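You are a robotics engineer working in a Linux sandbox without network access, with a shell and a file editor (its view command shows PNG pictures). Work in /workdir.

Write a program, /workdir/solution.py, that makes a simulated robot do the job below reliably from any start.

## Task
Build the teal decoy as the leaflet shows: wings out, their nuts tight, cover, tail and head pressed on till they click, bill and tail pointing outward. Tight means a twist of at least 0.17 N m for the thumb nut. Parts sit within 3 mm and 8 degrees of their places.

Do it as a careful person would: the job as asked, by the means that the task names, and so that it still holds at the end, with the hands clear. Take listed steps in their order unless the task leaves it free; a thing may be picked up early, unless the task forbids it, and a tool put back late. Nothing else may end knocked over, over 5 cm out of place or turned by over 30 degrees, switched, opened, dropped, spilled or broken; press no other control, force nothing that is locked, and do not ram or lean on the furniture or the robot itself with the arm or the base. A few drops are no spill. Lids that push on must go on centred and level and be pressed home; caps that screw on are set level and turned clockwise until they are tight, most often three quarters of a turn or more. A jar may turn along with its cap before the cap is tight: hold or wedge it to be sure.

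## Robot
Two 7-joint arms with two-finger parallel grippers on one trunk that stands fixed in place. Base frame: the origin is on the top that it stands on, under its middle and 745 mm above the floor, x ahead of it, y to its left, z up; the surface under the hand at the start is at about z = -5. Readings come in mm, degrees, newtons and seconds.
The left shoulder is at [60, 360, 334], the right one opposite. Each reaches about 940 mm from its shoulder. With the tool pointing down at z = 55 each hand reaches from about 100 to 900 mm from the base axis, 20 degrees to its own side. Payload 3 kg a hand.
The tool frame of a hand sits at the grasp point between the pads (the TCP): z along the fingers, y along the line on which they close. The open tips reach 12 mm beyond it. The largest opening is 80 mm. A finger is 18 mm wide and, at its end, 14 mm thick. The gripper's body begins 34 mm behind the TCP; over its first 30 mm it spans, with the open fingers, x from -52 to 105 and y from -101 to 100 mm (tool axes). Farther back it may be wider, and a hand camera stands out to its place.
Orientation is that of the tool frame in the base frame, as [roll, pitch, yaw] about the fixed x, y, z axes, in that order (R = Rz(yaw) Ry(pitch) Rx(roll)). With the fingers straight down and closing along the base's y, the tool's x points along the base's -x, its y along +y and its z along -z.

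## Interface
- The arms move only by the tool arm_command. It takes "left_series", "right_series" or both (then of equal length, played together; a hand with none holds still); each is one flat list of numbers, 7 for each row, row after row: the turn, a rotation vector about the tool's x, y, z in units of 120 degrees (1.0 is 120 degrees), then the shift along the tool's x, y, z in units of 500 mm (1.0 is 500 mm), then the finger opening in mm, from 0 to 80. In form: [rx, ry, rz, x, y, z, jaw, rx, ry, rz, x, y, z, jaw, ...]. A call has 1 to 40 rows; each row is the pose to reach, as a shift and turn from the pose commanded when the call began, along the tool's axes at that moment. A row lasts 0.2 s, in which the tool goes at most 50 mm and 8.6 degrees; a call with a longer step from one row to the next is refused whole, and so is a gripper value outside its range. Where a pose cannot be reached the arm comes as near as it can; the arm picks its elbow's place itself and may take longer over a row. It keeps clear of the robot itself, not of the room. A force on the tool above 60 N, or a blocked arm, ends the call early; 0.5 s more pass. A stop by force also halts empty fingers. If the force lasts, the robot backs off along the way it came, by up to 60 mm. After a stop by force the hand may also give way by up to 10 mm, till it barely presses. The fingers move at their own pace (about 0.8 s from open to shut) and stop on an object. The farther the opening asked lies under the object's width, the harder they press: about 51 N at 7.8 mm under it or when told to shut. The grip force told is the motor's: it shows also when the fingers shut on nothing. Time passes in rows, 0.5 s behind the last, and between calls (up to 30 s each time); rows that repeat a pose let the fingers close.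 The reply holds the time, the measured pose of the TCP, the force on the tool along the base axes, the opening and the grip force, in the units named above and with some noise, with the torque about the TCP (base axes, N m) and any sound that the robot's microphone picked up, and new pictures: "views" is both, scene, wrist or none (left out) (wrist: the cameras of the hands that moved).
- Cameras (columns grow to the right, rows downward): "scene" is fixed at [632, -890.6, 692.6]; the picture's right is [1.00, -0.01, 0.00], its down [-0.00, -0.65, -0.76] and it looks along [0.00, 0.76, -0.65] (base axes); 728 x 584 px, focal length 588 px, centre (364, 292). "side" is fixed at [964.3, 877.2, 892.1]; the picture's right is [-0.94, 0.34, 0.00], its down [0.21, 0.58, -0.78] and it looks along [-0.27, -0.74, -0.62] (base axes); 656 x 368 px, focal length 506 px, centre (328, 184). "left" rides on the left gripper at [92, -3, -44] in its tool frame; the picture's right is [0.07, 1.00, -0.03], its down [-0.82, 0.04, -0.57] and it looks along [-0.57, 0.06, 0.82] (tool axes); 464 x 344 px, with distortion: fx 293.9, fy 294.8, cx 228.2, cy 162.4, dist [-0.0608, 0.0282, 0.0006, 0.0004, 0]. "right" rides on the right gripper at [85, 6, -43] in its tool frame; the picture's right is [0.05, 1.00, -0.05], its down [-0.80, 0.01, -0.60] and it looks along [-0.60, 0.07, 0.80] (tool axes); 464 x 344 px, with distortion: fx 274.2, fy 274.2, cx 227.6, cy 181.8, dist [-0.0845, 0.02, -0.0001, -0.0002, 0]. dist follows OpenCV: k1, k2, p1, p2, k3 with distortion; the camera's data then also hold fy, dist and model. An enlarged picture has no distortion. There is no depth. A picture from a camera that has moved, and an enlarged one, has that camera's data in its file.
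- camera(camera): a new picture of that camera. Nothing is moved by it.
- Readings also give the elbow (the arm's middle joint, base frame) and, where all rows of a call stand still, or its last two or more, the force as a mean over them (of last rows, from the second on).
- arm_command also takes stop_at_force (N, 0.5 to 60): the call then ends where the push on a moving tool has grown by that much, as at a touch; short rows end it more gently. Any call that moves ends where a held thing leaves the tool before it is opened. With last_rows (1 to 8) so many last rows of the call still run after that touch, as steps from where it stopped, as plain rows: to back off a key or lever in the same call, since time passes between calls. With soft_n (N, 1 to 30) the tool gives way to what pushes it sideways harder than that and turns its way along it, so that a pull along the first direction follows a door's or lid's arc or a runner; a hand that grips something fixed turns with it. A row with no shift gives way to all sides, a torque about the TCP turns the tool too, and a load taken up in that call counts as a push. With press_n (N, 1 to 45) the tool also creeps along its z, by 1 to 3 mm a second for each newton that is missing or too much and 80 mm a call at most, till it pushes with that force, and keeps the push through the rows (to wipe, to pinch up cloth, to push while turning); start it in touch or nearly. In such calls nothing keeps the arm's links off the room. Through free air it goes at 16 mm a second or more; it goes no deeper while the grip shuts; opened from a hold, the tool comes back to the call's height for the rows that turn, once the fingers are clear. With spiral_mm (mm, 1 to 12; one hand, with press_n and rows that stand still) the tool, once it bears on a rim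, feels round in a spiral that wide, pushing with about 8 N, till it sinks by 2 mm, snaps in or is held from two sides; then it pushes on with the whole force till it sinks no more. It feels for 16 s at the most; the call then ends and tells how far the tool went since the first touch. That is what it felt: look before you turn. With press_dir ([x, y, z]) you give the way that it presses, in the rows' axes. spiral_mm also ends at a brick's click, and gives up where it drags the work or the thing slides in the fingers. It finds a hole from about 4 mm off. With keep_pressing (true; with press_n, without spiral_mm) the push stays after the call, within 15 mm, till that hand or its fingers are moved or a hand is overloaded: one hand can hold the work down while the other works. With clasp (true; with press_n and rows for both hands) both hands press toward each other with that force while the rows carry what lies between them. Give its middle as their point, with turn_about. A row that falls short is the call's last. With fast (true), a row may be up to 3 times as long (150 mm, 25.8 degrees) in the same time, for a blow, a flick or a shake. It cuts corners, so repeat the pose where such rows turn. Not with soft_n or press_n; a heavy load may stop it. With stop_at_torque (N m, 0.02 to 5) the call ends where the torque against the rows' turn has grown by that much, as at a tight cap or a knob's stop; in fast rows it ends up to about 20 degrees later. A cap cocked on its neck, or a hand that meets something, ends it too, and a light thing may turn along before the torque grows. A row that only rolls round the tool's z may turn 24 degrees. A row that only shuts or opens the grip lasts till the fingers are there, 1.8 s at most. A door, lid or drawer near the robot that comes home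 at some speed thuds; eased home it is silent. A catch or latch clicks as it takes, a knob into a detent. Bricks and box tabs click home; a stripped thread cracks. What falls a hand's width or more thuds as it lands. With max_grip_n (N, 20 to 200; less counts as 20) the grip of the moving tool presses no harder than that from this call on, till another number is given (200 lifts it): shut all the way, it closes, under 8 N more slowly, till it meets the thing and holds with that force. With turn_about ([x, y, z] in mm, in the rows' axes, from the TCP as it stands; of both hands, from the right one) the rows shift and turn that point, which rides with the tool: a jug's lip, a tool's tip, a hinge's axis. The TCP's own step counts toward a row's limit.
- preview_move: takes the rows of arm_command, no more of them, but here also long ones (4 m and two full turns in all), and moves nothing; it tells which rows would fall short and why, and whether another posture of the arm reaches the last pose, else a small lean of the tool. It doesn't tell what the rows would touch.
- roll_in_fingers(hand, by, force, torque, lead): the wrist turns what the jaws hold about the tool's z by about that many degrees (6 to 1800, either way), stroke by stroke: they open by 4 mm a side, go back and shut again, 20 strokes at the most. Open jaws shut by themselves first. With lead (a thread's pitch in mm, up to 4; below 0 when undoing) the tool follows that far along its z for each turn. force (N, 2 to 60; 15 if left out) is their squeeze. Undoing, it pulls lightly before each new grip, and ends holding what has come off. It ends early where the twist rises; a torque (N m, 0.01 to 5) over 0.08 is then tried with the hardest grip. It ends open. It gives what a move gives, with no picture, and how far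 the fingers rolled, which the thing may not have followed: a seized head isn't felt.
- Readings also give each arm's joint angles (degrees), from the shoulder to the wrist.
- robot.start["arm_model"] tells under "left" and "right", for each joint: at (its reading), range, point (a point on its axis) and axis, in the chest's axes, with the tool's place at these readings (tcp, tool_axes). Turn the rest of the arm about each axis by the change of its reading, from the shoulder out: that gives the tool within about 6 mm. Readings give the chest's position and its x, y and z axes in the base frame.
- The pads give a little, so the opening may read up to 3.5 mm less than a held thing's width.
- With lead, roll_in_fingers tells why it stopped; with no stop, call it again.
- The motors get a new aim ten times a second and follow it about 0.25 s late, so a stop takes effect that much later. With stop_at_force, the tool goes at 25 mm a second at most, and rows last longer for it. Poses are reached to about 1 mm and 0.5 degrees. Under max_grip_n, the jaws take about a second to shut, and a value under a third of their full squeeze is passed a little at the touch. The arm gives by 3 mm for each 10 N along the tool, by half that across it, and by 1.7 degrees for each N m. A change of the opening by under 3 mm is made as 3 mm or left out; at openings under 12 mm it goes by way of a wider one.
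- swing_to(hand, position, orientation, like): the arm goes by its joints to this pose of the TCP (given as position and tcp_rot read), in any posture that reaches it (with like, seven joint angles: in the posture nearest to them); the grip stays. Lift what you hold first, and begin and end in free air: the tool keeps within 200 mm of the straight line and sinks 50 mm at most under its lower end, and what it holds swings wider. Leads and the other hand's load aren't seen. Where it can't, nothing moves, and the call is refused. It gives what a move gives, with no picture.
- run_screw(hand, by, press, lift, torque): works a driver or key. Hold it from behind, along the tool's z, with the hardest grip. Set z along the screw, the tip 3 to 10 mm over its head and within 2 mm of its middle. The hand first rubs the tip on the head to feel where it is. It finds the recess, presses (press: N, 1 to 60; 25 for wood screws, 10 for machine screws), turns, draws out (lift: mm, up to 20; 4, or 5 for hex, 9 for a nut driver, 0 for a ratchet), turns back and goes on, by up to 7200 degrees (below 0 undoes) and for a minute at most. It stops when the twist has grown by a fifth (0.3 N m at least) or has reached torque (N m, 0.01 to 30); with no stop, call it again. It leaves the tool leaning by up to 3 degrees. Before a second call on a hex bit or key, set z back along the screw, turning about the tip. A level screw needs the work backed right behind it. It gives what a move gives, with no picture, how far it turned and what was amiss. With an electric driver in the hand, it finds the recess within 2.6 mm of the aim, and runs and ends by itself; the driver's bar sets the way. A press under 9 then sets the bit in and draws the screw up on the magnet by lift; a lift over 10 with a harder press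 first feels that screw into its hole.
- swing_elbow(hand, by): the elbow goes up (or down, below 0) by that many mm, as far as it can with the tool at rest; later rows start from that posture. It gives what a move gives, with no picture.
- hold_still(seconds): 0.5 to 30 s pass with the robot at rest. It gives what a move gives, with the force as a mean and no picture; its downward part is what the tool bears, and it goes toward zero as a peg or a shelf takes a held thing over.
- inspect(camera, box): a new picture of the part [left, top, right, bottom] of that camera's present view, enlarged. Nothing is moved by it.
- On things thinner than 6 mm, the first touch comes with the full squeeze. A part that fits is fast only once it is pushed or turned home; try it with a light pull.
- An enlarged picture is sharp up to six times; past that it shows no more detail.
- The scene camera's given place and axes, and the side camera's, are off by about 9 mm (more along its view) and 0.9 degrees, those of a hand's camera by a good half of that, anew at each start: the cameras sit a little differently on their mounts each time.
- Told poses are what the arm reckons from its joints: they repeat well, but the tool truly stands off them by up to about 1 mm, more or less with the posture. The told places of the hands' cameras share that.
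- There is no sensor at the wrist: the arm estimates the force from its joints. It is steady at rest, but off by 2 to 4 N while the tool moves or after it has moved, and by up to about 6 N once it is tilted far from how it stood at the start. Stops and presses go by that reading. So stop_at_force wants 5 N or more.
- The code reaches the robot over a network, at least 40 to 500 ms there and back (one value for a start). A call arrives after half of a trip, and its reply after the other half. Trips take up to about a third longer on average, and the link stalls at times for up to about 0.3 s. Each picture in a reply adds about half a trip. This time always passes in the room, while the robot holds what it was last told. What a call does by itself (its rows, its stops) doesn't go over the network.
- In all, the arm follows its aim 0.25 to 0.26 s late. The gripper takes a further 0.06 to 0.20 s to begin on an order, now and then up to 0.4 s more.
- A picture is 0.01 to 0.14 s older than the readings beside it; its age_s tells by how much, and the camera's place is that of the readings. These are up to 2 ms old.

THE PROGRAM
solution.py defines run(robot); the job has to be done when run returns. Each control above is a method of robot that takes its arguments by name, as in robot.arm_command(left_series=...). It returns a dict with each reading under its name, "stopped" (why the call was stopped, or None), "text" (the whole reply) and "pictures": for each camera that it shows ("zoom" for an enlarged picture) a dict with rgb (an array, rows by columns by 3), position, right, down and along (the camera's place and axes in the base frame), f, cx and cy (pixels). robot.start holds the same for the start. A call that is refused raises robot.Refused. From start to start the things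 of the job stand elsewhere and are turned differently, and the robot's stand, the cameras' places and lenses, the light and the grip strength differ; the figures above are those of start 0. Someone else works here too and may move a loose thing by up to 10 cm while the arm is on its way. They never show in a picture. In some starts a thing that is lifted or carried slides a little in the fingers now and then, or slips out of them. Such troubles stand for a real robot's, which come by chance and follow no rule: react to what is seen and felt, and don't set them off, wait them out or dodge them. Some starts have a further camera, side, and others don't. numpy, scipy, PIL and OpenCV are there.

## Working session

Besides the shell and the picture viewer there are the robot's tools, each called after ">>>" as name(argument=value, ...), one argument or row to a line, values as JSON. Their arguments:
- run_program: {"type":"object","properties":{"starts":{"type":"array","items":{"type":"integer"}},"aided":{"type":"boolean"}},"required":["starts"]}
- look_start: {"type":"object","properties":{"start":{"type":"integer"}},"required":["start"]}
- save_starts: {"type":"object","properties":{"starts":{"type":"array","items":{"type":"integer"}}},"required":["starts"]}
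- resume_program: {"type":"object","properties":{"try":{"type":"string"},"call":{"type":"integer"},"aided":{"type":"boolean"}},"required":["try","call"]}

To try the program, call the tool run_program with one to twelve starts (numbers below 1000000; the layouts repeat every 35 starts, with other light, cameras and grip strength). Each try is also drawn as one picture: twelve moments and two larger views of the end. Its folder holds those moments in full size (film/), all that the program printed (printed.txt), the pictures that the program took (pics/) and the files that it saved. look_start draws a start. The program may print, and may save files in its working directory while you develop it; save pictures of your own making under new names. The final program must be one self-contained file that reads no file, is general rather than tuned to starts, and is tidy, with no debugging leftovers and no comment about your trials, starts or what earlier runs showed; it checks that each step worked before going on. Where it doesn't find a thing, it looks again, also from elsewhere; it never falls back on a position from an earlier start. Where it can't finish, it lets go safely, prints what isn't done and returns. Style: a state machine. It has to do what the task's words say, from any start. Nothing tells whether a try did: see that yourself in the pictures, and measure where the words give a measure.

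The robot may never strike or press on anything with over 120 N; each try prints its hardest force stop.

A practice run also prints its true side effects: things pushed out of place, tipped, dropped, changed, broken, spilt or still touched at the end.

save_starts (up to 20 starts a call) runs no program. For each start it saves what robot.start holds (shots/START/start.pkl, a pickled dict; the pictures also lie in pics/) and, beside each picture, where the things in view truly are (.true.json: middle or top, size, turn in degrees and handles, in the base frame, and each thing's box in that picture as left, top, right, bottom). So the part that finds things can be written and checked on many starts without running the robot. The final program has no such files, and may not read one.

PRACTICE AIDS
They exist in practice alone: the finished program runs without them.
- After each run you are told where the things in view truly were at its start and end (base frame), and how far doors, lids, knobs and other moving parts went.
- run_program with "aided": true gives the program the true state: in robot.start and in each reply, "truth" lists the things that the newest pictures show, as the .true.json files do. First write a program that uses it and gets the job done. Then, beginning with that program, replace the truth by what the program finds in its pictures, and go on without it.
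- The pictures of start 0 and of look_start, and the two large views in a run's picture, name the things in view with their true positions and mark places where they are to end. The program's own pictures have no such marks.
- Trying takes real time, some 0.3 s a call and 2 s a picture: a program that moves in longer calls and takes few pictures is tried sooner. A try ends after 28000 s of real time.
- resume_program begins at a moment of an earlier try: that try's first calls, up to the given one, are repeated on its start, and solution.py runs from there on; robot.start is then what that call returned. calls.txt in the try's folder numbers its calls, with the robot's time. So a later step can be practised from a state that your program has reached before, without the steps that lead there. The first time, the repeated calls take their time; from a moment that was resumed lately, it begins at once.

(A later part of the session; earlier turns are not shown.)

```bash
cd /workdir && ls && wc -l src/* && cat dev/build.py && cat src/a_geom.py src/b_parts.py
```

```text
dev
pics
runs
shots
solution.py
src
start0
tmp
  254 src/a_geom.py
  166 src/b_parts.py
  205 src/c_vision.py
  207 src/d_arms.py
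  212 src/e_bench.py
  153 src/f_find.py
  180 src/g_rig.py
  371 src/h_job.py
 1748 total
import glob,sys,base64,zlib
s=''.join(open(f).read() for f in sorted(glob.glob('/workdir/src/*.py')))
A=sys.argv[1:]
if not A: s=''.join(l for l in s.splitlines(True) if not l.rstrip().endswith('# DEV'))
else:
    st=[a for a in A if a.endswith('.pkl')]
    s+='\n\nimport pickle, base64, zlib\n_RESUME = '+('pickle.loads(zlib.decompress(base64.b64decode(%r)))'%base64.b64encode(zlib.compress(open(st[0],'rb').read())) if st else 'None')+'\n'
    for f in A:
        if f not in st: s+='\n\n'+open(f'/workdir/dev/{f}.py').read()
compile(s,'solution.py','exec')
open('/workdir/solution.py','w').write(s); print(len(s.splitlines()),'lines')
"""Builds the teal decoy: electronics, cover, wings, thumb nuts, tail and head, in the leaflet's order.

Every part is found by fitting its shape to the edges in the hand cameras' pictures.  A state machine
takes each part through locate, pick, (turn over), align, seat and check.  Lengths are in mm, angles in
degrees unless said otherwise, and poses are 4 x 4 matrices in the base frame.
"""
import collections
import enum
import functools
import itertools

import cv2
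import numpy as np
from scipy.optimize import least_squares
from scipy.spatial.distance import cdist
from scipy.spatial.transform import Rotation

HANDS = ('left', 'right')
SIDE = {'left': 1, 'right': -1}
X, Y, Z = np.eye(3)


# ---------------------------------------------------------------- poses

def unit(v):
    v = np.asarray(v, float)
    return v / np.maximum(np.linalg.norm(v, axis=-1, keepdims=True), 1e-12)


def frame(position=(0, 0, 0), axes=None):
    T = np.eye(4)
    T[:3, 3] = position
    if axes is not None:
        T[:3, :3] = axes
    return T


def shift(x=0.0, y=0.0, z=0.0):
    return frame((x, y, z))


def spin(radians):
    return cv2.Rodrigues(np.asarray(radians, float))[0]


def turn(axis, degrees):
    return frame(axes=spin(np.radians(degrees) * np.asarray(axis)))


def invert(T):
    return frame(-T[:3, :3].T @ T[:3, 3], T[:3, :3].T)


def carry(T, points):
    return np.asarray(points, float) @ T[:3, :3].T + T[:3, 3]


def rotvec(R):
    return Rotation.from_matrix(R[:3, :3]).as_rotvec()


def nudge(T, twist):
    """Shifts a pose and turns it (radians) about its own origin, both along the base axes."""
    return frame(T[:3, 3] + twist[:3], spin(twist[3:]) @ T[:3, :3])


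def twist_between(A, B):
    return np.r_[B[:3, 3] - A[:3, 3], rotvec(B[:3, :3] @ A[:3, :3].T)]


def gap(A, B):
    """Distance and angle between two poses."""
    twist = twist_between(A, B)
    return np.linalg.norm(twist[:3]), np.degrees(np.linalg.norm(twist[3:]))


def heading(v):
    return np.degrees(np.arctan2(v[1], v[0]))


def lean(v):
    """Angle of a unit vector from straight up."""
    return np.degrees(np.arccos(np.clip(v[2], -1, 1)))


def wrap(degrees, period=360):
    return (degrees + period / 2) % period - period / 2


def spread(xy, z, tilt, yaw):
    """Standard deviations of a twist."""
    return np.r_[xy, xy, z, np.radians([tilt, tilt, yaw])]


# ---------------------------------------------------------------- shapes

SOFT = 0.1   # weight of a rounded edge, whose place in a picture depends on the light
# For each tint, the mix of red, green and blue that it has more of than what lies around it.
CONTRAST = {'black': (-1, 0, 0.65), 'ink': (-1, -1, -1), 'red': (0.7, -1, 0), 'blue': (-1, 0, 0.7),
            'green': (-1, 0.7, 0), 'label': (0, 1, 0)}


class Solid:
    """A convex solid lofted through rings that run counter-clockwise, seen from the last one."""

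    def __init__(self, rings, tint=None, soft_rings=(), soft_ribs=(), weight=1.0, seamless=()):
        self.rings, self.tint, self.weight = np.asarray(rings, float), tint, weight
        self.soft, self.seamless = (list(soft_rings), list(soft_ribs)), list(seamless)
        V = self.rings
        W = np.roll(V, -1, 1)
        side = unit(np.cross(W[1:] - V[:-1], V[1:] - W[:-1]))
        cap = np.broadcast_to(unit(np.cross(V, W).sum((0, 1))), V[:1].shape)
        faces = np.concatenate([-cap, side, cap])
        hoops = np.stack([V, W, faces[:-1], faces[1:]], 2)
        hoops[self.seamless, :, 1] = V[self.seamless]
        ribs = np.stack([V[:-1], V[1:], np.roll(side, 1, 1), side], 2)
        creases = [((e[:, :, 2] * e[:, :, 3]).sum(-1) < 0.8).astype(float) for e in (hoops, ribs)]
        creases[0][self.soft[0]] = SOFT
        creases[1][:, self.soft[1]] = SOFT
        self.edges = np.concatenate([hoops.reshape(-1, 4, 3), ribs.reshape(-1, 4, 3)])
        self.creases = np.concatenate([c.ravel() for c in creases])
        self.outward = np.zeros((len(self.edges), 3))
        self.normals = np.vstack([side.reshape(-1, 3), -cap[0, :1], cap[0, :1]])
        corners = V.reshape(-1, 3)
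        self.offsets = (corners @ self.normals.T).max(0)
        self.middle = (corners.min(0) + corners.max(0)) / 2
        self.radius = np.linalg.norm(corners - self.middle, axis=1).max()

    def moved(self, T):
        return Solid(carry(T, self.rings), self.tint, *self.soft, self.weight, self.seamless)

    def hides(self, points, eye, margin=-0.12):
        """Which of the points lie in or behind the solid, grown by the margin."""
        rays = unit(eye - points)
        hidden = np.zeros(len(points), bool)
        near = np.linalg.norm(np.cross(self.middle - points, rays), axis=1) < self.radius + 2 * abs(margin)
        room = self.offsets + margin - points[near] @ self.normals.T
        rate = rays[near] @ self.normals.T + 1e-12
        steps = room / rate
        hidden[near] = np.where(rate < 0, steps, 0).max(1) < np.where(rate > 0, steps, 1e9).min(1)
        return hidden

    def skin(self, spacing):
        """Points spread over the surface."""
        V = np.concatenate([self.rings, self.rings[:, :1]], 1)
        bottom, top = (np.broadcast_to(self.rings[k].mean(0), V[:1].shape) for k in (0, -1))
        V = np.concatenate([bottom, V, top])
        for _ in range(2):
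            counts = np.ceil(np.linalg.norm(np.diff(V, axis=0), axis=2).max(1) / (0.6 * spacing))
            V = np.concatenate([np.linspace(a, b, int(n) + 1) for a, b, n in zip(V, V[1:], counts)])
            V = V.transpose(1, 0, 2)
        points = V.reshape(-1, 3)
        points = points[np.argsort(-np.linalg.norm(points - self.middle, axis=1))]
        return points[np.unique(np.floor(points / spacing), axis=0, return_index=True)[1]]


class Mark:
    """A printed line or the lip of a hole, seen from the side that its normal points to."""

    def __init__(self, points, normal, closed=True, weight=1.0, tint=None):
        self.points, self.normal = np.asarray(points, float), unit(normal)
        self.closed, self.weight, self.tint = closed, weight, tint
        a, b = self.points, np.roll(self.points, -1, 0)
        n = np.broadcast_to(self.normal, a.shape)
        self.edges = np.stack([a, b, n, n], 1)[:None if closed else -1]
        self.creases = np.ones(len(self.edges))
        outward = np.cross(b - a, n)
        self.outward = (outward * np.sign((outward * (a - a.mean(0))).sum()))[:len(self.edges)] * closed

    def moved(self, T):
        return Mark(carry(T, self.points), self.normal @ T[:3, :3].T, self.closed, self.weight, self.tint)


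class Shape:
    """A thing made of solids and marks."""

    def __init__(self, pieces):
        self.pieces = pieces
        self.solids = [p for p in pieces if isinstance(p, Solid)]
        self.edges = np.concatenate([p.edges for p in pieces])
        self.creases = np.concatenate([p.creases for p in pieces])
        self.weights = np.concatenate([np.full(len(p.edges), p.weight) for p in pieces])
        self.outward = np.concatenate([p.outward for p in pieces])
        self.contrast = np.concatenate([np.tile(CONTRAST.get(p.tint, (0, 0, 0)), (len(p.edges), 1)) for p in pieces])
        self.corners = np.concatenate([s.rings.reshape(-1, 3) for s in self.solids])
        self.low, self.high = self.corners.min(0), self.corners.max(0)
        self.middle = (self.low + self.high) / 2
        self.radius = np.linalg.norm(self.corners - self.middle, axis=1).max()
        self.skins = {}

    def moved(self, T):
        return Shape([p.moved(T) for p in self.pieces])

    def scaled(self, factor):
        return self.moved(np.diag([factor, factor, factor, 1]))

    def skin(self, spacing=4.0):
        if spacing not in self.skins:
            self.skins[spacing] = np.concatenate([s.skin(spacing) for s in self.solids])
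        return self.skins[spacing]

    def hides(self, points, eye, margin=-0.12):
        return np.any([s.hides(points, eye, margin) for s in self.solids], axis=0)

    def outline(self, eye, count):
        """Samples of the edges seen from the eye: edge numbers, fractions along them, weights, ways out."""
        a, b, n0, n1 = self.edges.transpose(1, 0, 2)
        sight = unit(eye - (a + b) / 2)
        f0, f1 = (n0 * sight).sum(1), (n1 * sight).sum(1)
        weights = self.weights * np.where(f0 * f1 < 0, 1, self.creases * (np.minimum(f0, f1) > 0.12))
        lengths = np.linalg.norm(np.cross(b - a, sight), axis=1) * weights ** 0.25
        ends = np.cumsum(lengths)
        along = (np.arange(count) + 0.5) / count * ends[-1]
        index = np.searchsorted(ends, along)
        fraction = 1 - (ends[index] - along) / lengths[index]
        seen = ~self.hides(self.on_edges(index, fraction), eye)
        outward = self.outward + (f0 * f1 < 0)[:, None] * (n0 * abs(f1)[:, None] + n1 * abs(f0)[:, None])
        return index[seen], fraction[seen], weights[index[seen]], outward[index[seen]]

    def on_edges(self, index, fraction):
        a, b = self.edges[index, 0], self.edges[index, 1]
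        return a + fraction[:, None] * (b - a)


def circle(radius, z=0.0, sides=32):
    a = np.arange(sides) * 2 * np.pi / sides
    return np.c_[radius * np.cos(a), radius * np.sin(a), np.full(sides, z)]


def rectangle(x0, x1, y0, y1, z=0.0):
    return np.array([[x0, y0, z], [x1, y0, z], [x1, y1, z], [x0, y1, z]], float)


def block(x0, x1, y0, y1, z0, z1, tint=None, weight=1.0):
    return Solid([rectangle(x0, x1, y0, y1, z) for z in (z0, z1)], tint, weight=weight)


def lathe(profile, tint=None, weight=1.0, seamless=()):
    return Solid([circle(r, z) for r, z in profile], tint, weight=weight, seamless=seamless)


def ellipsoid(radii, tint=None, weight=1.0):
    rings = np.array([circle(np.cos(a), np.sin(a), 28) for a in np.radians(np.linspace(-84, 84, 15))])
    return Solid(rings * radii, tint, weight=weight)


def rounded_box(dx, dy, z0, z1, r, tint=None, flat_foot=False, weight=1.0):
    a = np.radians(np.arange(4)[:, None] * 90 + np.linspace(0, 90, 5)).ravel()
    hubs = np.repeat([[1, 1], [-1, 1], [-1, -1], [1, -1]], 5, 0) * [dx / 2 - r, dy / 2 - r]
    arc = np.radians([0, 22.5, 45, 67.5, 88])
    foot = [(r, z0)] if flat_foot else [(r * np.cos(e), z0 + r - r * np.sin(e)) for e in arc[::-1]]
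    profile = foot + [(r * np.cos(e), z1 - r + r * np.sin(e)) for e in arc]
    rings = [np.c_[hubs + w * np.c_[np.cos(a), np.sin(a)], np.full(20, z)] for w, z in profile]
    return Solid(rings, tint, [-3] if flat_foot else [2, -3], [2, 7, 12, 17], weight)


# ---------------------------------------------------------------- the kit, at its nominal size

DECK = 64.0                  # height of the body's deck; the body's frame lies on it, with x toward the tail
POST_X, POST_Y, PEG_X = -8.62, 43.3, 85.65
POCKETS = {'battery': (-43.08, -12.61, 14.28), 'motor': (-6.1, 21.53, 16.66), 'receiver': (29.45, 43.57, 12.83)}
PITCH = 1.0                  # of the studs' thread
TIGHT = 0.17                 # N m
BOARD = 12.0                 # thickness of the boards that parts may lie on


def body_shape():
    a = np.arange(48) * 2 * np.pi / 48
    oval = np.c_[np.cos(a), np.sin(a)]
    oval = np.sign(oval) * abs(oval) ** 0.8 * [135, 65.5]
    girths = (0.869, -DECK), (0.963, -52), (1, -33.6), (0.978, -15), (0.886, 0)
    pieces = [Solid([np.c_[oval * k - [0.94, 0], np.full(48, z)] for k, z in girths], soft_rings=[-1], weight=0.1)]
    pieces += [Mark(rectangle(x0, x1, -y, y), Z, tint='black') for x0, x1, y in POCKETS.values()]
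    post = [rounded_box(27.08, 23.31, 0, 7.67, 2.57, 'black', flat_foot=True),
            rounded_box(10.07, 10.07, 7.67, 19.28, 0.8, flat_foot=True, weight=0.3),
            lathe([(2.76, 19.28), (2.76, 31.2), (1.76, 32.4)], weight=0.3)]
    for side, peg in ((-1, 8.57), (1, 5.66)):
        pieces += [rounded_box(97.18, 2.82, 0, 4.43, 0.8, 'black', flat_foot=True).moved(shift(y=side * 20.24)),
                   rounded_box(2.82, 43.3, 0, 4.43, 0.8, 'black', flat_foot=True).moved(shift(side * 47.18)),
                   lathe([(peg, 0), (peg, 9.8), (peg - 1.37, 11.37)], 'black').moved(shift(side * PEG_X))]
        pieces += [piece.moved(shift(POST_X, side * POST_Y)) for piece in post]
    return Shape(pieces)


def leaflet_shape(margin=0):
    return Shape([block(-305, -8, -210 - margin, 210 + margin, 0, 1, 'label').moved(turn(Y, 60))])


def box_shape(dx, dy, height, tint):
    x, y = dx / 2, dy / 2
    label = Mark(rectangle(1.9 - x, x - 1.9, height - 22.7, height - 12.05, y + 0.22)[:, [0, 2, 1]], Y, tint='label')
    line = Mark(rectangle(1 - y, y - 1, height - 8.85, height - 7.65, x + 0.1)[:, [2, 0, 1]], X, tint='ink')
    return Shape([rounded_box(dx, dy, 0, height, 1.5, tint)]
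                 + [mark.moved(turn(Z, a)) for mark in (label, line) for a in (0, 180)])


def cover_shape():
    shell = rounded_box(103.8, 49.95, 0, 23.15, 8.62, flat_foot=True)
    return Shape([Solid(shell.rings), Mark(rectangle(-48.9, 48.9, -22, 22), -Z, weight=0.3)])


def wing_shape(side):
    blade = np.array([[-15.93, 12.42], [-25.51, 44.89], [-25.33, 77.01], [-8.22, 129.64], [12.93, 156.08],
                      [31.91, 121.6], [40.4, 82.36], [38.6, 33.72], [17.64, 11.77]])[::-side] * [1, side]
    near, far = side * 26.03, side * 80.97
    return Shape([rounded_box(26.77, 24.52, 0, 13.61, 1.41),
                  Solid([np.c_[blade, np.full(9, z)] for z in (6.75, 8.25)]),
                  Mark(rectangle(-5.33, 5.33, -5.33, 5.33, 13.61), Z, tint='ink'),
                  Mark(rectangle(-5.33, 5.33, -5.33, 5.33), -Z, tint='ink', weight=0.3),
                  Mark(rectangle(11.04, 34.85, near, far, 8.25), Z, tint='green'),
                  Mark(rectangle(11.04, 4.7, near, far, 8.25), Z, closed=False)])


def nut_shape():
    return Shape([lathe([(12.08, 4.8), (12.08, 14.45)]), lathe([(8.21, 0), (8.21, 4.8)]),
                  Mark(circle(3.17, 14.45), Z, tint='ink'), Mark(circle(4.19), -Z)])


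def tail_shape():
    half = np.array([[7.78, 11.01], [40.22, 21.06], [54.84, 11.5]])
    fan = np.vstack([half * [1, -1], [62.23, 0], half[::-1]])
    return Shape([lathe([(15.33, 0), (15.33, 15.57), (13.78, 17.32)]),
                  Solid([np.c_[fan, z + 0.311 * fan[:, 0]] for z in (8.42, 9.92)])])


def head_shape():
    pieces = [lathe([(20.12, 0), (17.64, 6)], seamless=[1]), lathe([(17.64, 6), (16.26, 14.14)], seamless=[0, 1]),
              lathe([(16.26, 14.14), (16.39, 34)]), Mark(circle(10.32), -Z, tint='ink'),
              ellipsoid([26.73, 18.18, 20.14]).moved(shift(-2.87, 0, 42.28)),
              ellipsoid([4.23, 8.03, 22.49], 'ink').moved(shift(-38.65, 0, 33.63) @ turn(Y, 76.11))]
    for side in (1, -1):
        patch = shift(5.82, side * 14.3, 45.67) @ turn(Z, -side * 8.84) @ turn(Y, 93.99)
        pieces += [ellipsoid([2.73] * 3, 'ink').moved(shift(-11.4, side * 15.59, 47.18)),
                   ellipsoid([6.34, 3.76, 12.56], 'green').moved(patch)]
    return Shape(pieces)


class Grasp:
    """A pose of the tool in a part's frame; firm says that the part can be put in place from it."""

    def __init__(self, pose, width, cost, firm):
        self.pose, self.width, self.cost, self.firm = pose, width, cost, firm


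def pinch(point, closing, width, firm=False, cost=0.0):
    """Where the pads may bite on a part and along which line; the fingers may come from any side of it."""
    closing = spin(np.radians(closing) * Z) @ X if np.isscalar(closing) else closing
    approach = -Z if abs(closing[2]) < 0.5 else Y
    return frame(point, np.c_[np.cross(closing, approach), closing, approach]), width, firm, cost


class Part:
    """One part of the kit: what it is like, where it belongs and where it is now.

    place is its origin on the body and turns are the yaws that fit there; depth is how far it sinks from
    the first touch; fastening is 'rest', 'click' or 'screw'; ups are its axes that may point up as it
    lies, and odd_ups those that may after a fall; twins are the turns about its middle that leave it
    looking much the same.
    """

    def __init__(self, name, shape, scale, place, turns, depth, fastening, pinches, colour, ups, odd_ups, twins=()):
        self.name, self.shape, self.depth, self.fastening = name, shape.scaled(scale), depth * scale, fastening
        self.goals = [frame(np.multiply(place, scale)) @ turn(Z, a) for a in turns]
        self.colour, self.ups, self.any_ups = colour, unit(ups), unit(ups + odd_ups)
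        self.twins = [frame(self.shape.middle) @ T @ frame(-self.shape.middle) for T in (np.eye(4), *twins)]
        self.grasps = [grasp for T, width, firm, cost in pinches
                       for grasp in self.grasps_about(frame(T[:3, 3] * scale, T[:3, :3]), width * scale, firm, cost)]
        self.pose, self.mounted = None, False

    def squared(self, pose):
        """The same pose; a nut on its rim is turned about its axis so that one of its pinches is level."""
        on_rim = self.fastening == 'screw' and abs(pose[2, 2]) < 0.98
        return pose @ turn(Z, heading(pose[2]) + 90) if on_rim else pose

    def grasps_about(self, bite, width, firm, cost):
        for angle in range(-180, 180, 15):
            T = bite @ turn(Y, angle) @ shift(z=-7)
            x, y, z = carry(invert(T), self.shape.skin(1.5)).T
            between = y[(abs(x) < 9.5) & (z > -6) & (z < 12.5)]
            if len(between) == 0 or abs(np.ptp(between) - width) > 5:
                continue
            T = T @ shift(y=(between.min() + between.max()) / 2)
            for pose in (T, T @ turn(Z, 180)):
                if box_distance(hand_boxes(width + 7, swept=True), carry(invert(pose), self.shape.skin())) > 0.5:
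                    yield Grasp(pose, np.ptp(between), cost, firm and abs(angle) <= 30)


def kit(scale):
    """The parts in the order of the leaflet's steps."""
    parts = []
    for name, dx, dy, height, colour in (('battery', 29.78, 27.82, 55.96, 'red'), ('motor', 26.9, 32.65, 44.2, 'grey'),
                                         ('receiver', 13.45, 24.98, 34.59, 'blue')):
        depth = height - 17.1
        pinches = [pinch((0, 0, z), axis, width, z > height - 5, cost) for z in (height - 4.5, height / 2, 9)
                   for axis, width, cost in ((Y, dy, 0), (X, dx, 0.3))]
        pinches += [pinch((0, 0, height - 2.5), Y, dy, True, 0.5), pinch((0, 0, height / 2), Z, height, cost=1)]
        parts.append(Part(name, box_shape(dx, dy, height, colour), scale, (np.mean(POCKETS[name][:2]), 0, -depth),
                          (0, 180), depth, 'rest', pinches, colour, [Z, X, Y], [X + Z / 3, Y + Z / 3, X + Y],
                          [turn(X, 180), turn(Z, 90), turn(Z, 90) @ turn(X, 180)]))
    pinches = [pinch((x, 0, 10), Y, 50, abs(x) < 25, abs(x) / 30) for x in (-30, -18, 0, 18, 30)]
    parts.append(Part('cover', cover_shape(), scale, (0, 0, 0), (0, 180), 4.4, 'click', pinches, 'brown', [Z],
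                      [-Z, Y, Z + Y / 4], [turn(X, 180)]))
    for side, name in ((1, 'right wing'), (-1, 'left wing')):
        pinches = [pinch((0, 0, z), X, 26.8, z > 5, cost) for z, cost in ((4, 0), (8, 0), (11, 0.7), (13, 2))]
        pinches += [pinch((x, 0, 14.1), Y, 24.5, cost=2 + abs(x) / 5) for x in (-5, 0, 5)]
        pinches += [pinch((x, side * y, 7.5), Z, 1.5) for x, y in ((-10, 65), (25, 85))]
        parts.append(Part(name, wing_shape(side), scale, (POST_X, side * POST_Y, 7.67), (0,), 11.6, 'rest', pinches,
                          'brown', [Z, Z + 0.3 * Y, Z - 0.3 * Y], [-Z, Z + 0.3 * X, Z - 0.3 * X]))
    pinches = [pinch((0, 0, z), a, 24.2, z > 10) for a in range(0, 180, 30) for z in (11.5, 7)]
    for side, name in ((1, 'right nut'), (-1, 'left nut')):
        parts.append(Part(name, nut_shape(), scale, (POST_X, side * POST_Y, 21.28), range(0, 360, 30), 11.1, 'screw',
                          pinches, 'brass', [Z, X], [X + 0.8 * Z], [turn(X, 180)]))
    pinches = [pinch((0, 0, 9), 90 + a, 30.7, True, abs(a) / 60) for a in (-40, -20, 0, 20, 40)]
    pinches += [pinch((45, 0, 23.2), unit([-0.311, 0, 1]), 1.5, cost=1)]
    parts.append(Part('tail', tail_shape(), scale, (PEG_X, 0, 0), (0,), 11.4, 'click', pinches, 'black', [Z],
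                      [X / 6 - Z, Y - X / 7, -Y - X / 7, Z - 0.6 * X]))
    pinches = [pinch((-2.9, 0, 39), Y, 36.5, True)] + [pinch((0, 0, 15), a, 35) for a in range(0, 180, 15)]
    parts.append(Part('head', head_shape(), scale, (-PEG_X, 0, 0), (0,), 11.4, 'click', pinches, 'rust',
                      [Z] + [(0, y, z) for y in (1, -1) for z in (0.25, -0.07, -0.5)], [-X]))
    return parts
```

```bash
cd /workdir && cat src/h_job.py
```

```text
# ---------------------------------------------------------------- the state machine

State = enum.Enum('State', 'SURVEY CHOOSE EXAMINE PLAN PICK HAND_OVER SET_ASIDE ALIGN SEAT PRESS SCREW TIGHTEN CHECK '
                           'REVIEW RECOVER SEARCH GIVE_UP DONE')
PATIENCE = 8   # troubles with one part before the job is given up


class Job:
    """Each state is the method of that name; it gives the next state or raises Trouble."""

    def __init__(self, robot):
        self.robot, self.rig = robot, Rig(robot)
        self.bench = self.rig.bench
        self.leaflet = carry(shift(345), leaflet_shape(90).skin(15))   # all that it may cover, until it is seen
        self.bench.fixtures = self.leaflet
        self.part, self.arm = None, None     # the part in work and the arm that puts it on
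        self.holds, self.goal = [], None     # what is left of the plan, and the part's pose on the body
        self.aside = False                   # whether the part only goes to a free spot for now
        self.thread = 0.0                    # how far the nut has still to go down
        self.troubles = collections.Counter()
        self.fumbles = 0                     # troubles since the part was picked up
        self.not_there = []                  # where the part was looked for in vain

    def run(self):
        state = State.SURVEY
        while state is not State.DONE:
            try:
                state = getattr(self, state.name.lower())()
            except (Trouble, self.robot.Refused) as trouble:
                print('Trouble:', trouble)
                self.troubles[self.part] += 1
                self.fumbles += 1
                state = State.RECOVER if self.troubles[self.part] <= PATIENCE else State.GIVE_UP

    def survey(self):
        """Finds the body, calibrates the cameras and the kit's size on it, and finds everything else."""
        rig, bench = self.rig, self.bench
        chart = self.chart()
        bench.body = chart.guesses(bench.hull, [Z], range(-20, 11, 6), 1 - footprint([]))[0]
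        views, glances = chart.showing(carry(bench.body, circle(40)), 0.9), []
        for arm in rig.arms[::-1]:
            rig.park(bench.other(arm))
            views += rig.circle(arm, bench.hull, bench.body @ shift(z=20), carry(bench.body, rectangle(-80, 80, -40, 40, 10)),
                                ((330, 15), (170, 35), (240, 50), (320, 40), (180, 45)))
            rig.travel(arm, arm.vantage((220, 0, 100), 500, -150 * SIDE[arm.name], 50))
            glances.append(rig.view(arm))
        ways = [bench.body @ turn(Z, a) for a in (0, 180)]
        guess = max(ways, key=lambda T: sum(fit(bench.hull, T, [v], spread(6, 6, 0.5, 2), 14)[1] for v in views))
        bench.body, merit, scale = calibrate(bench.hull, guess, views)
        print('   calibrated %.2f %.3f' % (merit, scale), bench.body[:3, 3])  # DEV
        if merit < 0.5:
            for arm in rig.arms:
                arm.mount[:] = np.eye(4)
            raise Trouble('the body is not found')
        bench.hull, bench.parts, bench.table = bench.hull.scaled(scale), kit(scale), bench.body[2, 3] - DECK * scale
        T, merit, _ = max((fit(leaflet_shape(), shift(290, y, bench.table) @ turn(Z, yaw), glances, spread(30, 1, 1, 6), 30)
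                           for y in range(-80, 81, 40) for yaw in (-10, 0, 10)), key=lambda f: f[1])
        if merit > 0.55:
            self.leaflet = carry(T, leaflet_shape(5).skin(10))
        self.find_parts(Chart(chart.views, bench.table))
        return State.CHOOSE

    def chart(self):
        """Scans the table, from other stations after each trouble."""
        aside = (0, 0, 15, -15, 30)[self.troubles[self.part] % 5]
        return Chart([view for arm in self.rig.arms for view in self.rig.scan(arm, aside)], self.bench.table)

    def find_parts(self, chart):
        """Finds the loose parts, the large ones first; the one in work may have fallen anywhere and any way up."""
        bench = self.bench
        loose = sorted((p for p in bench.parts if not p.mounted), key=lambda p: (p is self.part, -p.shape.radius))
        levels = [bench.table, bench.table + BOARD]
        for part in loose:
            part.pose = None
        for part in loose:
            things = bench.things()
            vain = footprint([(Shape([ellipsoid([8, 8, 8])]), frame(point)) for point in self.not_there if part is self.part])
            found = chart.find(part, part.ups, levels, things, 1 - (footprint(things) | vain))
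            if found[1] < 0.55 and part is self.part:
                odd = chart.find(part, part.any_ups, levels, things, 1 - (footprint(things[:1]) | vain))
                aboard = chart.find(part, part.any_ups, [bench.body[2, 3] + 4], things, footprint(things[:1]) & ~vain)
                found = max(found, odd, aboard, key=lambda f: f[1])
            part.pose = found[0] if found[1] > 0.36 else None
            print('   found', part.name, '%.2f' % found[1], carry(found[0], part.shape.middle), '%.0f' % lean(found[0][:3, 2]))  # DEV
        boards, bench.spots = chart.ground(bench.things())
        bench.fixtures = np.vstack([self.leaflet, boards])

    def wings_to_come(self):
        bench = self.bench
        return [carry(bench.body @ p.goals[0], p.shape.skin()) for p in bench.parts[:bench.parts.index(self.part)]
                if 'wing' in p.name and not p.mounted]

    def choose(self):
        """Takes up the next part, or first one that the next wing would cover."""
        bench = self.bench
        waiting = [part for part in bench.parts if not part.mounted]
        if not waiting:
            return State.REVIEW
        self.aside = True
        for self.part in waiting[1:] if 'wing' in waiting[0].name else ():
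            pose, wings = self.part.pose, self.wings_to_come()
            if pose is not None and not bench.plan(self.part, pose, wings) and bench.plan_aside(self.part, pose, wings):
                return State.EXAMINE
        self.part, self.aside = waiting[0], False
        if self.part.pose is None:
            self.not_there = []
            raise Trouble(f'the {self.part.name} is not found')
        return State.EXAMINE

    def examine(self):
        """Looks at the part closely from two sides, or three, to learn just how it lies."""
        rig, part, views = self.rig, self.part, []
        arm, T = rig.free_arm(part.pose[:3, 3]), part.pose
        arm.jaw = 80
        for view in rig.circle(arm, part.shape, T, carry(T, part.shape.corners), ((200, 35), (200, 45), (200, 40))):
            views.append(view)
            if len(views) > 1:
                T, merit = fit_part(part, T, views, self.bench.things(part.shape))
                print('   examined %.2f' % merit, carry(T, part.shape.middle), '%.1f' % lean(T[:3, 2]))  # DEV
                if merit > (0.6 if len(views) == 2 else 0.5):
                    part.pose, self.not_there = T, []
                    return State.PLAN
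        self.not_there.append(carry(part.pose, part.shape.middle))
        raise Trouble(f'the {part.name} is not where it was')

    def plan(self):
        """Chooses the holds that bring the part to its place or, failing that, to a better spot."""
        bench, part = self.bench, self.part
        pose = None if bench.holder(part) else part.pose
        direct = not self.aside and bench.plan(part, pose)
        detour = not direct and bench.plan_aside(part, pose, self.wings_to_come())
        self.holds, self.aside = direct or detour or bench.plan(part, pose, handovers=2), bool(detour)
        if self.holds:
            print('   plan', self.aside, [(h.arm.name, round(h.cost, 1), round(h.room, 1), None if h.pose is None else round(lean(-(h.pose @ h.grasp.pose)[:3, 2]))) for h in self.holds])  # DEV
            return self.onward() if pose is None else State.PICK
        self.troubles[part] += 1
        others = [p for p in bench.parts if p is not part and not p.mounted and p.pose is not None]
        if pose is not None and others and self.troubles[part] <= PATIENCE:
            skin = carry(pose, part.shape.skin(8))
            self.part, self.aside = min(others, key=lambda p: cdist(skin, carry(p.pose, p.shape.skin(8))).min()), True
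            return State.EXAMINE
        raise Trouble(f'there is no way to handle the {part.name}')

    def onward(self):
        """The state for the next hold of the plan, now that the present one is taken."""
        del self.holds[0]
        return State.HAND_OVER if len(self.holds) > 1 else State.SET_ASIDE if self.aside else State.ALIGN

    def pick(self):
        """Takes the part up, after a last look from just above it."""
        rig, bench, part, (_, arm, grasp, pose, room) = self.rig, self.bench, self.part, self.holds[0]
        grasp.cost += 1
        rig.make_room(arm, pose[:3, 3])
        arm.jaw = min(80, grasp.width + 6 + min(room, 10))
        rig.travel(arm, pose @ grasp.pose @ shift(z=-STANDOFF))
        view = rig.look(arm, carry(pose, part.shape.corners))
        T, merit, _ = fit(part.shape, pose, [view], spread(1.5, 0.3, 0.2, 1), 4, bench.things(part.shape))
        print('   last look %.2f' % merit, twist_between(pose, T) * [1, 1, 1, 57, 57, 57])  # DEV
        if merit < 0.45:
            raise Trouble(f'the {part.name} is not where it was')
        rig.take(arm, part, grasp, T)
        self.fumbles = 0
        if bench.lies_under(part, T, [carry(B, shape.skin(8)) for shape, B in bench.things(part.shape)]):
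            arm.glide(arm.pose @ shift(z=-70))
        else:
            arm.glide(shift(z=30) @ arm.pose @ shift(z=-15))
        return self.onward()

    def hand_over(self):
        """Passes the part to the other hand, which takes it from another side."""
        rig, part, (_, taker, grasp, pose, _) = self.rig, self.part, self.holds[0]
        giver = self.bench.holder(part)
        rig.park(taker)
        rig.travel(giver, pose @ giver.grasp.pose)
        taker.jaw = grasp.width + 10
        rig.travel(taker, pose @ grasp.pose @ shift(z=-70))
        T = rig.gauge(part, False)
        if room_between(giver.grasp, grasp) < 0.5:
            raise Trouble(f'the {part.name} has slid in the fingers')
        rig.take(taker, part, grasp, T)
        rig.let_go(giver, 70)
        rig.park(giver)
        return self.onward()

    def set_aside(self):
        """Puts the part down on a free spot."""
        rig, part, (_, arm, _, pose, _) = self.rig, self.part, self.holds[0]
        rig.make_room(arm, pose[:3, 3])
        target = pose @ arm.grasp.pose
        rig.travel(arm, shift(z=30) @ target)
        if arm.feel(shift(z=-BOARD - 10) @ target, 6) < 2:
            arm.glide(shift(z=30) @ target)
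            self.bench.spots[cdist(self.bench.spots[:, :2], [pose[:2, 3]])[:, 0] < 80, 3] = 0
            raise Trouble(f'nothing bears the {part.name} there')
        part.pose = arm.pose @ invert(arm.grasp.pose)
        rig.let_go(arm)
        self.troubles[part] += 1
        return State.CHOOSE if self.troubles[part] <= PATIENCE else State.GIVE_UP

    def align(self):
        """Holds the part just over its place, as both cameras see it."""
        rig, bench, part, (_, arm, grasp, pose, _) = self.rig, self.bench, self.part, self.holds[0]
        self.arm, self.goal = arm, invert(bench.body) @ pose
        rig.make_room(arm, pose[:3, 3], 300)
        hover = shift(z=part.depth + 28) @ pose
        rig.travel(arm, hover @ arm.grasp.pose)
        bench.other(arm).jaw = 80
        rig.face(bench.other(arm), part.shape, hover, 330, 65 - 10 * (self.fumbles % 3), [arm.pose @ arm.camera])
        rig.gauge(part, True)
        if max(gap(grasp.pose, arm.grasp.pose)) > 2 and not bench.seats(part, [(arm, arm.grasp)]):
            raise Trouble(f'the {part.name} has slid in the fingers')
        arm.glide(shift(z=part.depth + 24) @ bench.body @ self.goal @ arm.grasp.pose)
        return State.SEAT

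    def seated(self):
        """The tool's pose with the part home."""
        return self.bench.body @ self.goal @ self.arm.grasp.pose

    def seat(self):
        """Lowers the part into its pocket or onto its peg, by feel."""
        rig, part, arm, target = self.rig, self.part, self.arm, self.seated()
        enough = 2 if part.fastening == 'rest' else part.depth - 1.8
        arm.heard, tare = '', arm.force
        short = rig.lower(arm, target, enough)
        if short >= enough:
            arm.glide(shift(z=part.depth + 24 - short) @ arm.pose)
            raise Trouble(f'the {part.name} does not go into its place')
        part.pose, part.mounted = self.bench.body @ self.goal, True
        if part.fastening == 'screw':
            arm.part, self.thread = None, short
            return State.SCREW
        for _ in range(6):
            if arm.pose[2, 3] > target[2, 3] + 3:
                arm.push(14, tare)
        rig.let_go(arm)
        return State.PRESS if part.fastening == 'click' else State.CHECK

    def clicked(self):
        return 'snap' in self.arm.heard or 'click' in self.arm.heard

    def press(self):
        """Presses on top of the part with the shut fingers until it clicks."""
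        rig, part, arm = self.rig, self.part, self.arm
        skin = part.shape.skin(1.5)
        height = skin[np.linalg.norm(skin[:, :2], axis=1) < 8, 2].max()
        top = frame(carry(self.bench.body @ self.goal, (height + TIP) * Z))
        yaw = heading(arm.pose[:3, 1]) - 90
        arm.jaw = 0
        rig.travel(arm, *[shift(z=22) @ top @ turn(Z, yaw + a) @ turn(Y, 180) for a in (0, 45, -45, 180)])
        tare = arm.force
        short = arm.feel(shift(z=-27) @ arm.pose) - 5
        print('   top at %.1f' % short)  # DEV
        for newtons in (10, 18, 26, 34, 42, 48, 52, 52, 52, 52, 52):
            arm.push(newtons, tare)
            print('   press', arm.force - tare, arm.pose[:3, 3] - top[:3, 3])  # DEV
            if self.clicked() or arm.force[2] - tare[2] > 50 or gap(arm.pose, top)[0] > part.depth + 2:
                break
        arm.glide(shift(z=STANDOFF) @ arm.pose)
        return State.CHECK

    def screw(self):
        """Runs the nut down its stud with a light grip, until it meets the wing."""
        arm, level = self.arm, self.seated()[2, 3]
        self.rig.park(self.bench.other(arm))
        for _ in range(8):
            reply = arm.call('roll_in_fingers', hand=arm.name, by=min(360 * (self.thread / PITCH + 0.7), 1800), force=18,
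                             lead=PITCH)
            self.thread -= reply['fingers rolled'] / 360 * PITCH
            print('   thread %.1f' % self.thread, arm.pose[:3, 3] - self.seated()[:3, 3])  # DEV
            arm.jaw = arm.width
            arm.glide(shift(z=level + max(self.thread - 1, -1) - arm.pose[2, 3]) @ arm.pose)
            if self.thread < (1.0 if reply['stopped'] else -0.6) * PITCH:
                return State.TIGHTEN
        raise Trouble(f'the {self.part.name} does not run down its stud')

    def tighten(self):
        """Twists the nut with the full grip, pushing down so that the body cannot turn along."""
        arm, twists = self.arm, []
        for _ in range(3):
            back = (heading(self.bench.body[:3, 0]) + 25 - heading(arm.pose[:3, 1])) % 180
            back += 180 * round((arm.joints[6] - back + 60) / 180)
            arm.sweep([arm.pose @ turn(Z, -a) for a in np.linspace(0, back, int(abs(back) / ROW_DEGREES) + 2)[1:]])
            start, tare, idle = arm.pose, arm.force, [arm.torque[2]]
            arm.grip(0)
            if abs(arm.width - arm.grasp.width) > 5:
                raise Trouble(f'the {self.part.name} is not between the fingers')
            for _ in range(3):
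                arm.push(20, tare)
                idle.append(arm.torque[2])
            twists = []
            while len(twists) < 12 and sum(twists[-3:]) / 3 < TIGHT + 0.12:
                arm.push(20, tare, twist=4)
                twists.append(arm.torque[2] - np.mean(idle))
            print('   twists', np.array(idle), np.array(twists), arm.pose[:3, 3] - self.seated()[:3, 3])  # DEV
            for _ in range(2):
                arm.push(0, tare)
            arm.grip(arm.grasp.width + 8)
            arm.glide(frame(start[:3, 3], arm.pose[:3, :3]))
            if len(twists) < 12 or np.mean(twists[4:]) < TIGHT / 2:
                break
        if len(twists) == 12 and np.mean(twists[4:]) < TIGHT:
            self.troubles[self.part] += 2
            self.thread = 0.0
            return State.SCREW if self.troubles[self.part] <= PATIENCE else State.GIVE_UP
        arm.glide(shift(z=STANDOFF) @ arm.pose)
        return State.CHECK

    def check(self):
        """Makes sure by eye that the part sits in its place."""
        part = self.part
        distance, angle = self.rig.misplacement(self.arm, part)
        silent = part.fastening == 'click' and not self.clicked()
        if distance > (1.2 if silent else 2.5) or (angle > 7 and part.fastening != 'screw'):
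            part.mounted = part.fastening != 'rest' and not silent
            raise Trouble(f'the {part.name} does not sit in its place')
        return State.CHOOSE

    def review(self):
        """Takes the hands away from the finished decoy."""
        for arm in self.rig.arms:
            self.rig.park(arm)
        print('The decoy is built.')
        return State.DONE

    def recover(self):
        """After any trouble: finds the body anew, and goes on with the part if it is still in a hand."""
        rig, bench = self.rig, self.bench
        if not bench.parts:
            return State.SURVEY
        for arm in rig.arms:
            arm.confirm_hold()
        arm = rig.free_arm(bench.body[:3, 3])
        rig.park(arm)
        arm.jaw = 80
        shape = bench.assembly()[0]
        views = list(rig.circle(arm, shape, bench.body, carry(bench.body, circle(200)), ((400, 15), (400, 30), (400, 30))))
        guesses = [bench.body] + Chart(views, bench.table).guesses(shape, [Z], [bench.table], 1 - footprint([]), 3)
        fits = [fit(shape, T @ turn(Z, a), views, spread(4, 0.5, 0.05, 2), 8, count=500) for T in guesses for a in (0, 180)]
        T, merit, _ = max(fits, key=lambda f: f[1])
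        print('   body anew', np.array([f[1] for f in fits]), twist_between(bench.body, T) * [1, 1, 1, 57, 57, 57])  # DEV
        if merit < 0.35:
            raise Trouble('the body is not found')
        bench.move_body(T)
        if not bench.holder(self.part):
            return State.SEARCH
        self.aside = self.aside or self.fumbles > 2
        return State.PLAN

    def search(self):
        """Looks the table over again."""
        self.find_parts(self.chart())
        return State.CHOOSE

    def give_up(self):
        """Puts down what is held, takes the hands away and tells what is left to do."""
        print('Not done:', ', '.join(p.name for p in self.bench.parts or kit(1) if p is self.part or not p.mounted))
        for arm in self.rig.arms:
            try:
                self.rig.park(arm)
                if arm.part:
                    arm.feel(shift(z=self.bench.table - arm.pose[2, 3]) @ arm.pose, 6, step=5)
                    self.rig.let_go(arm, 120)
            except (Trouble, self.robot.Refused) as trouble:
                print('Trouble:', trouble)
        return State.DONE


def run(robot):
    Job(robot).run()
```

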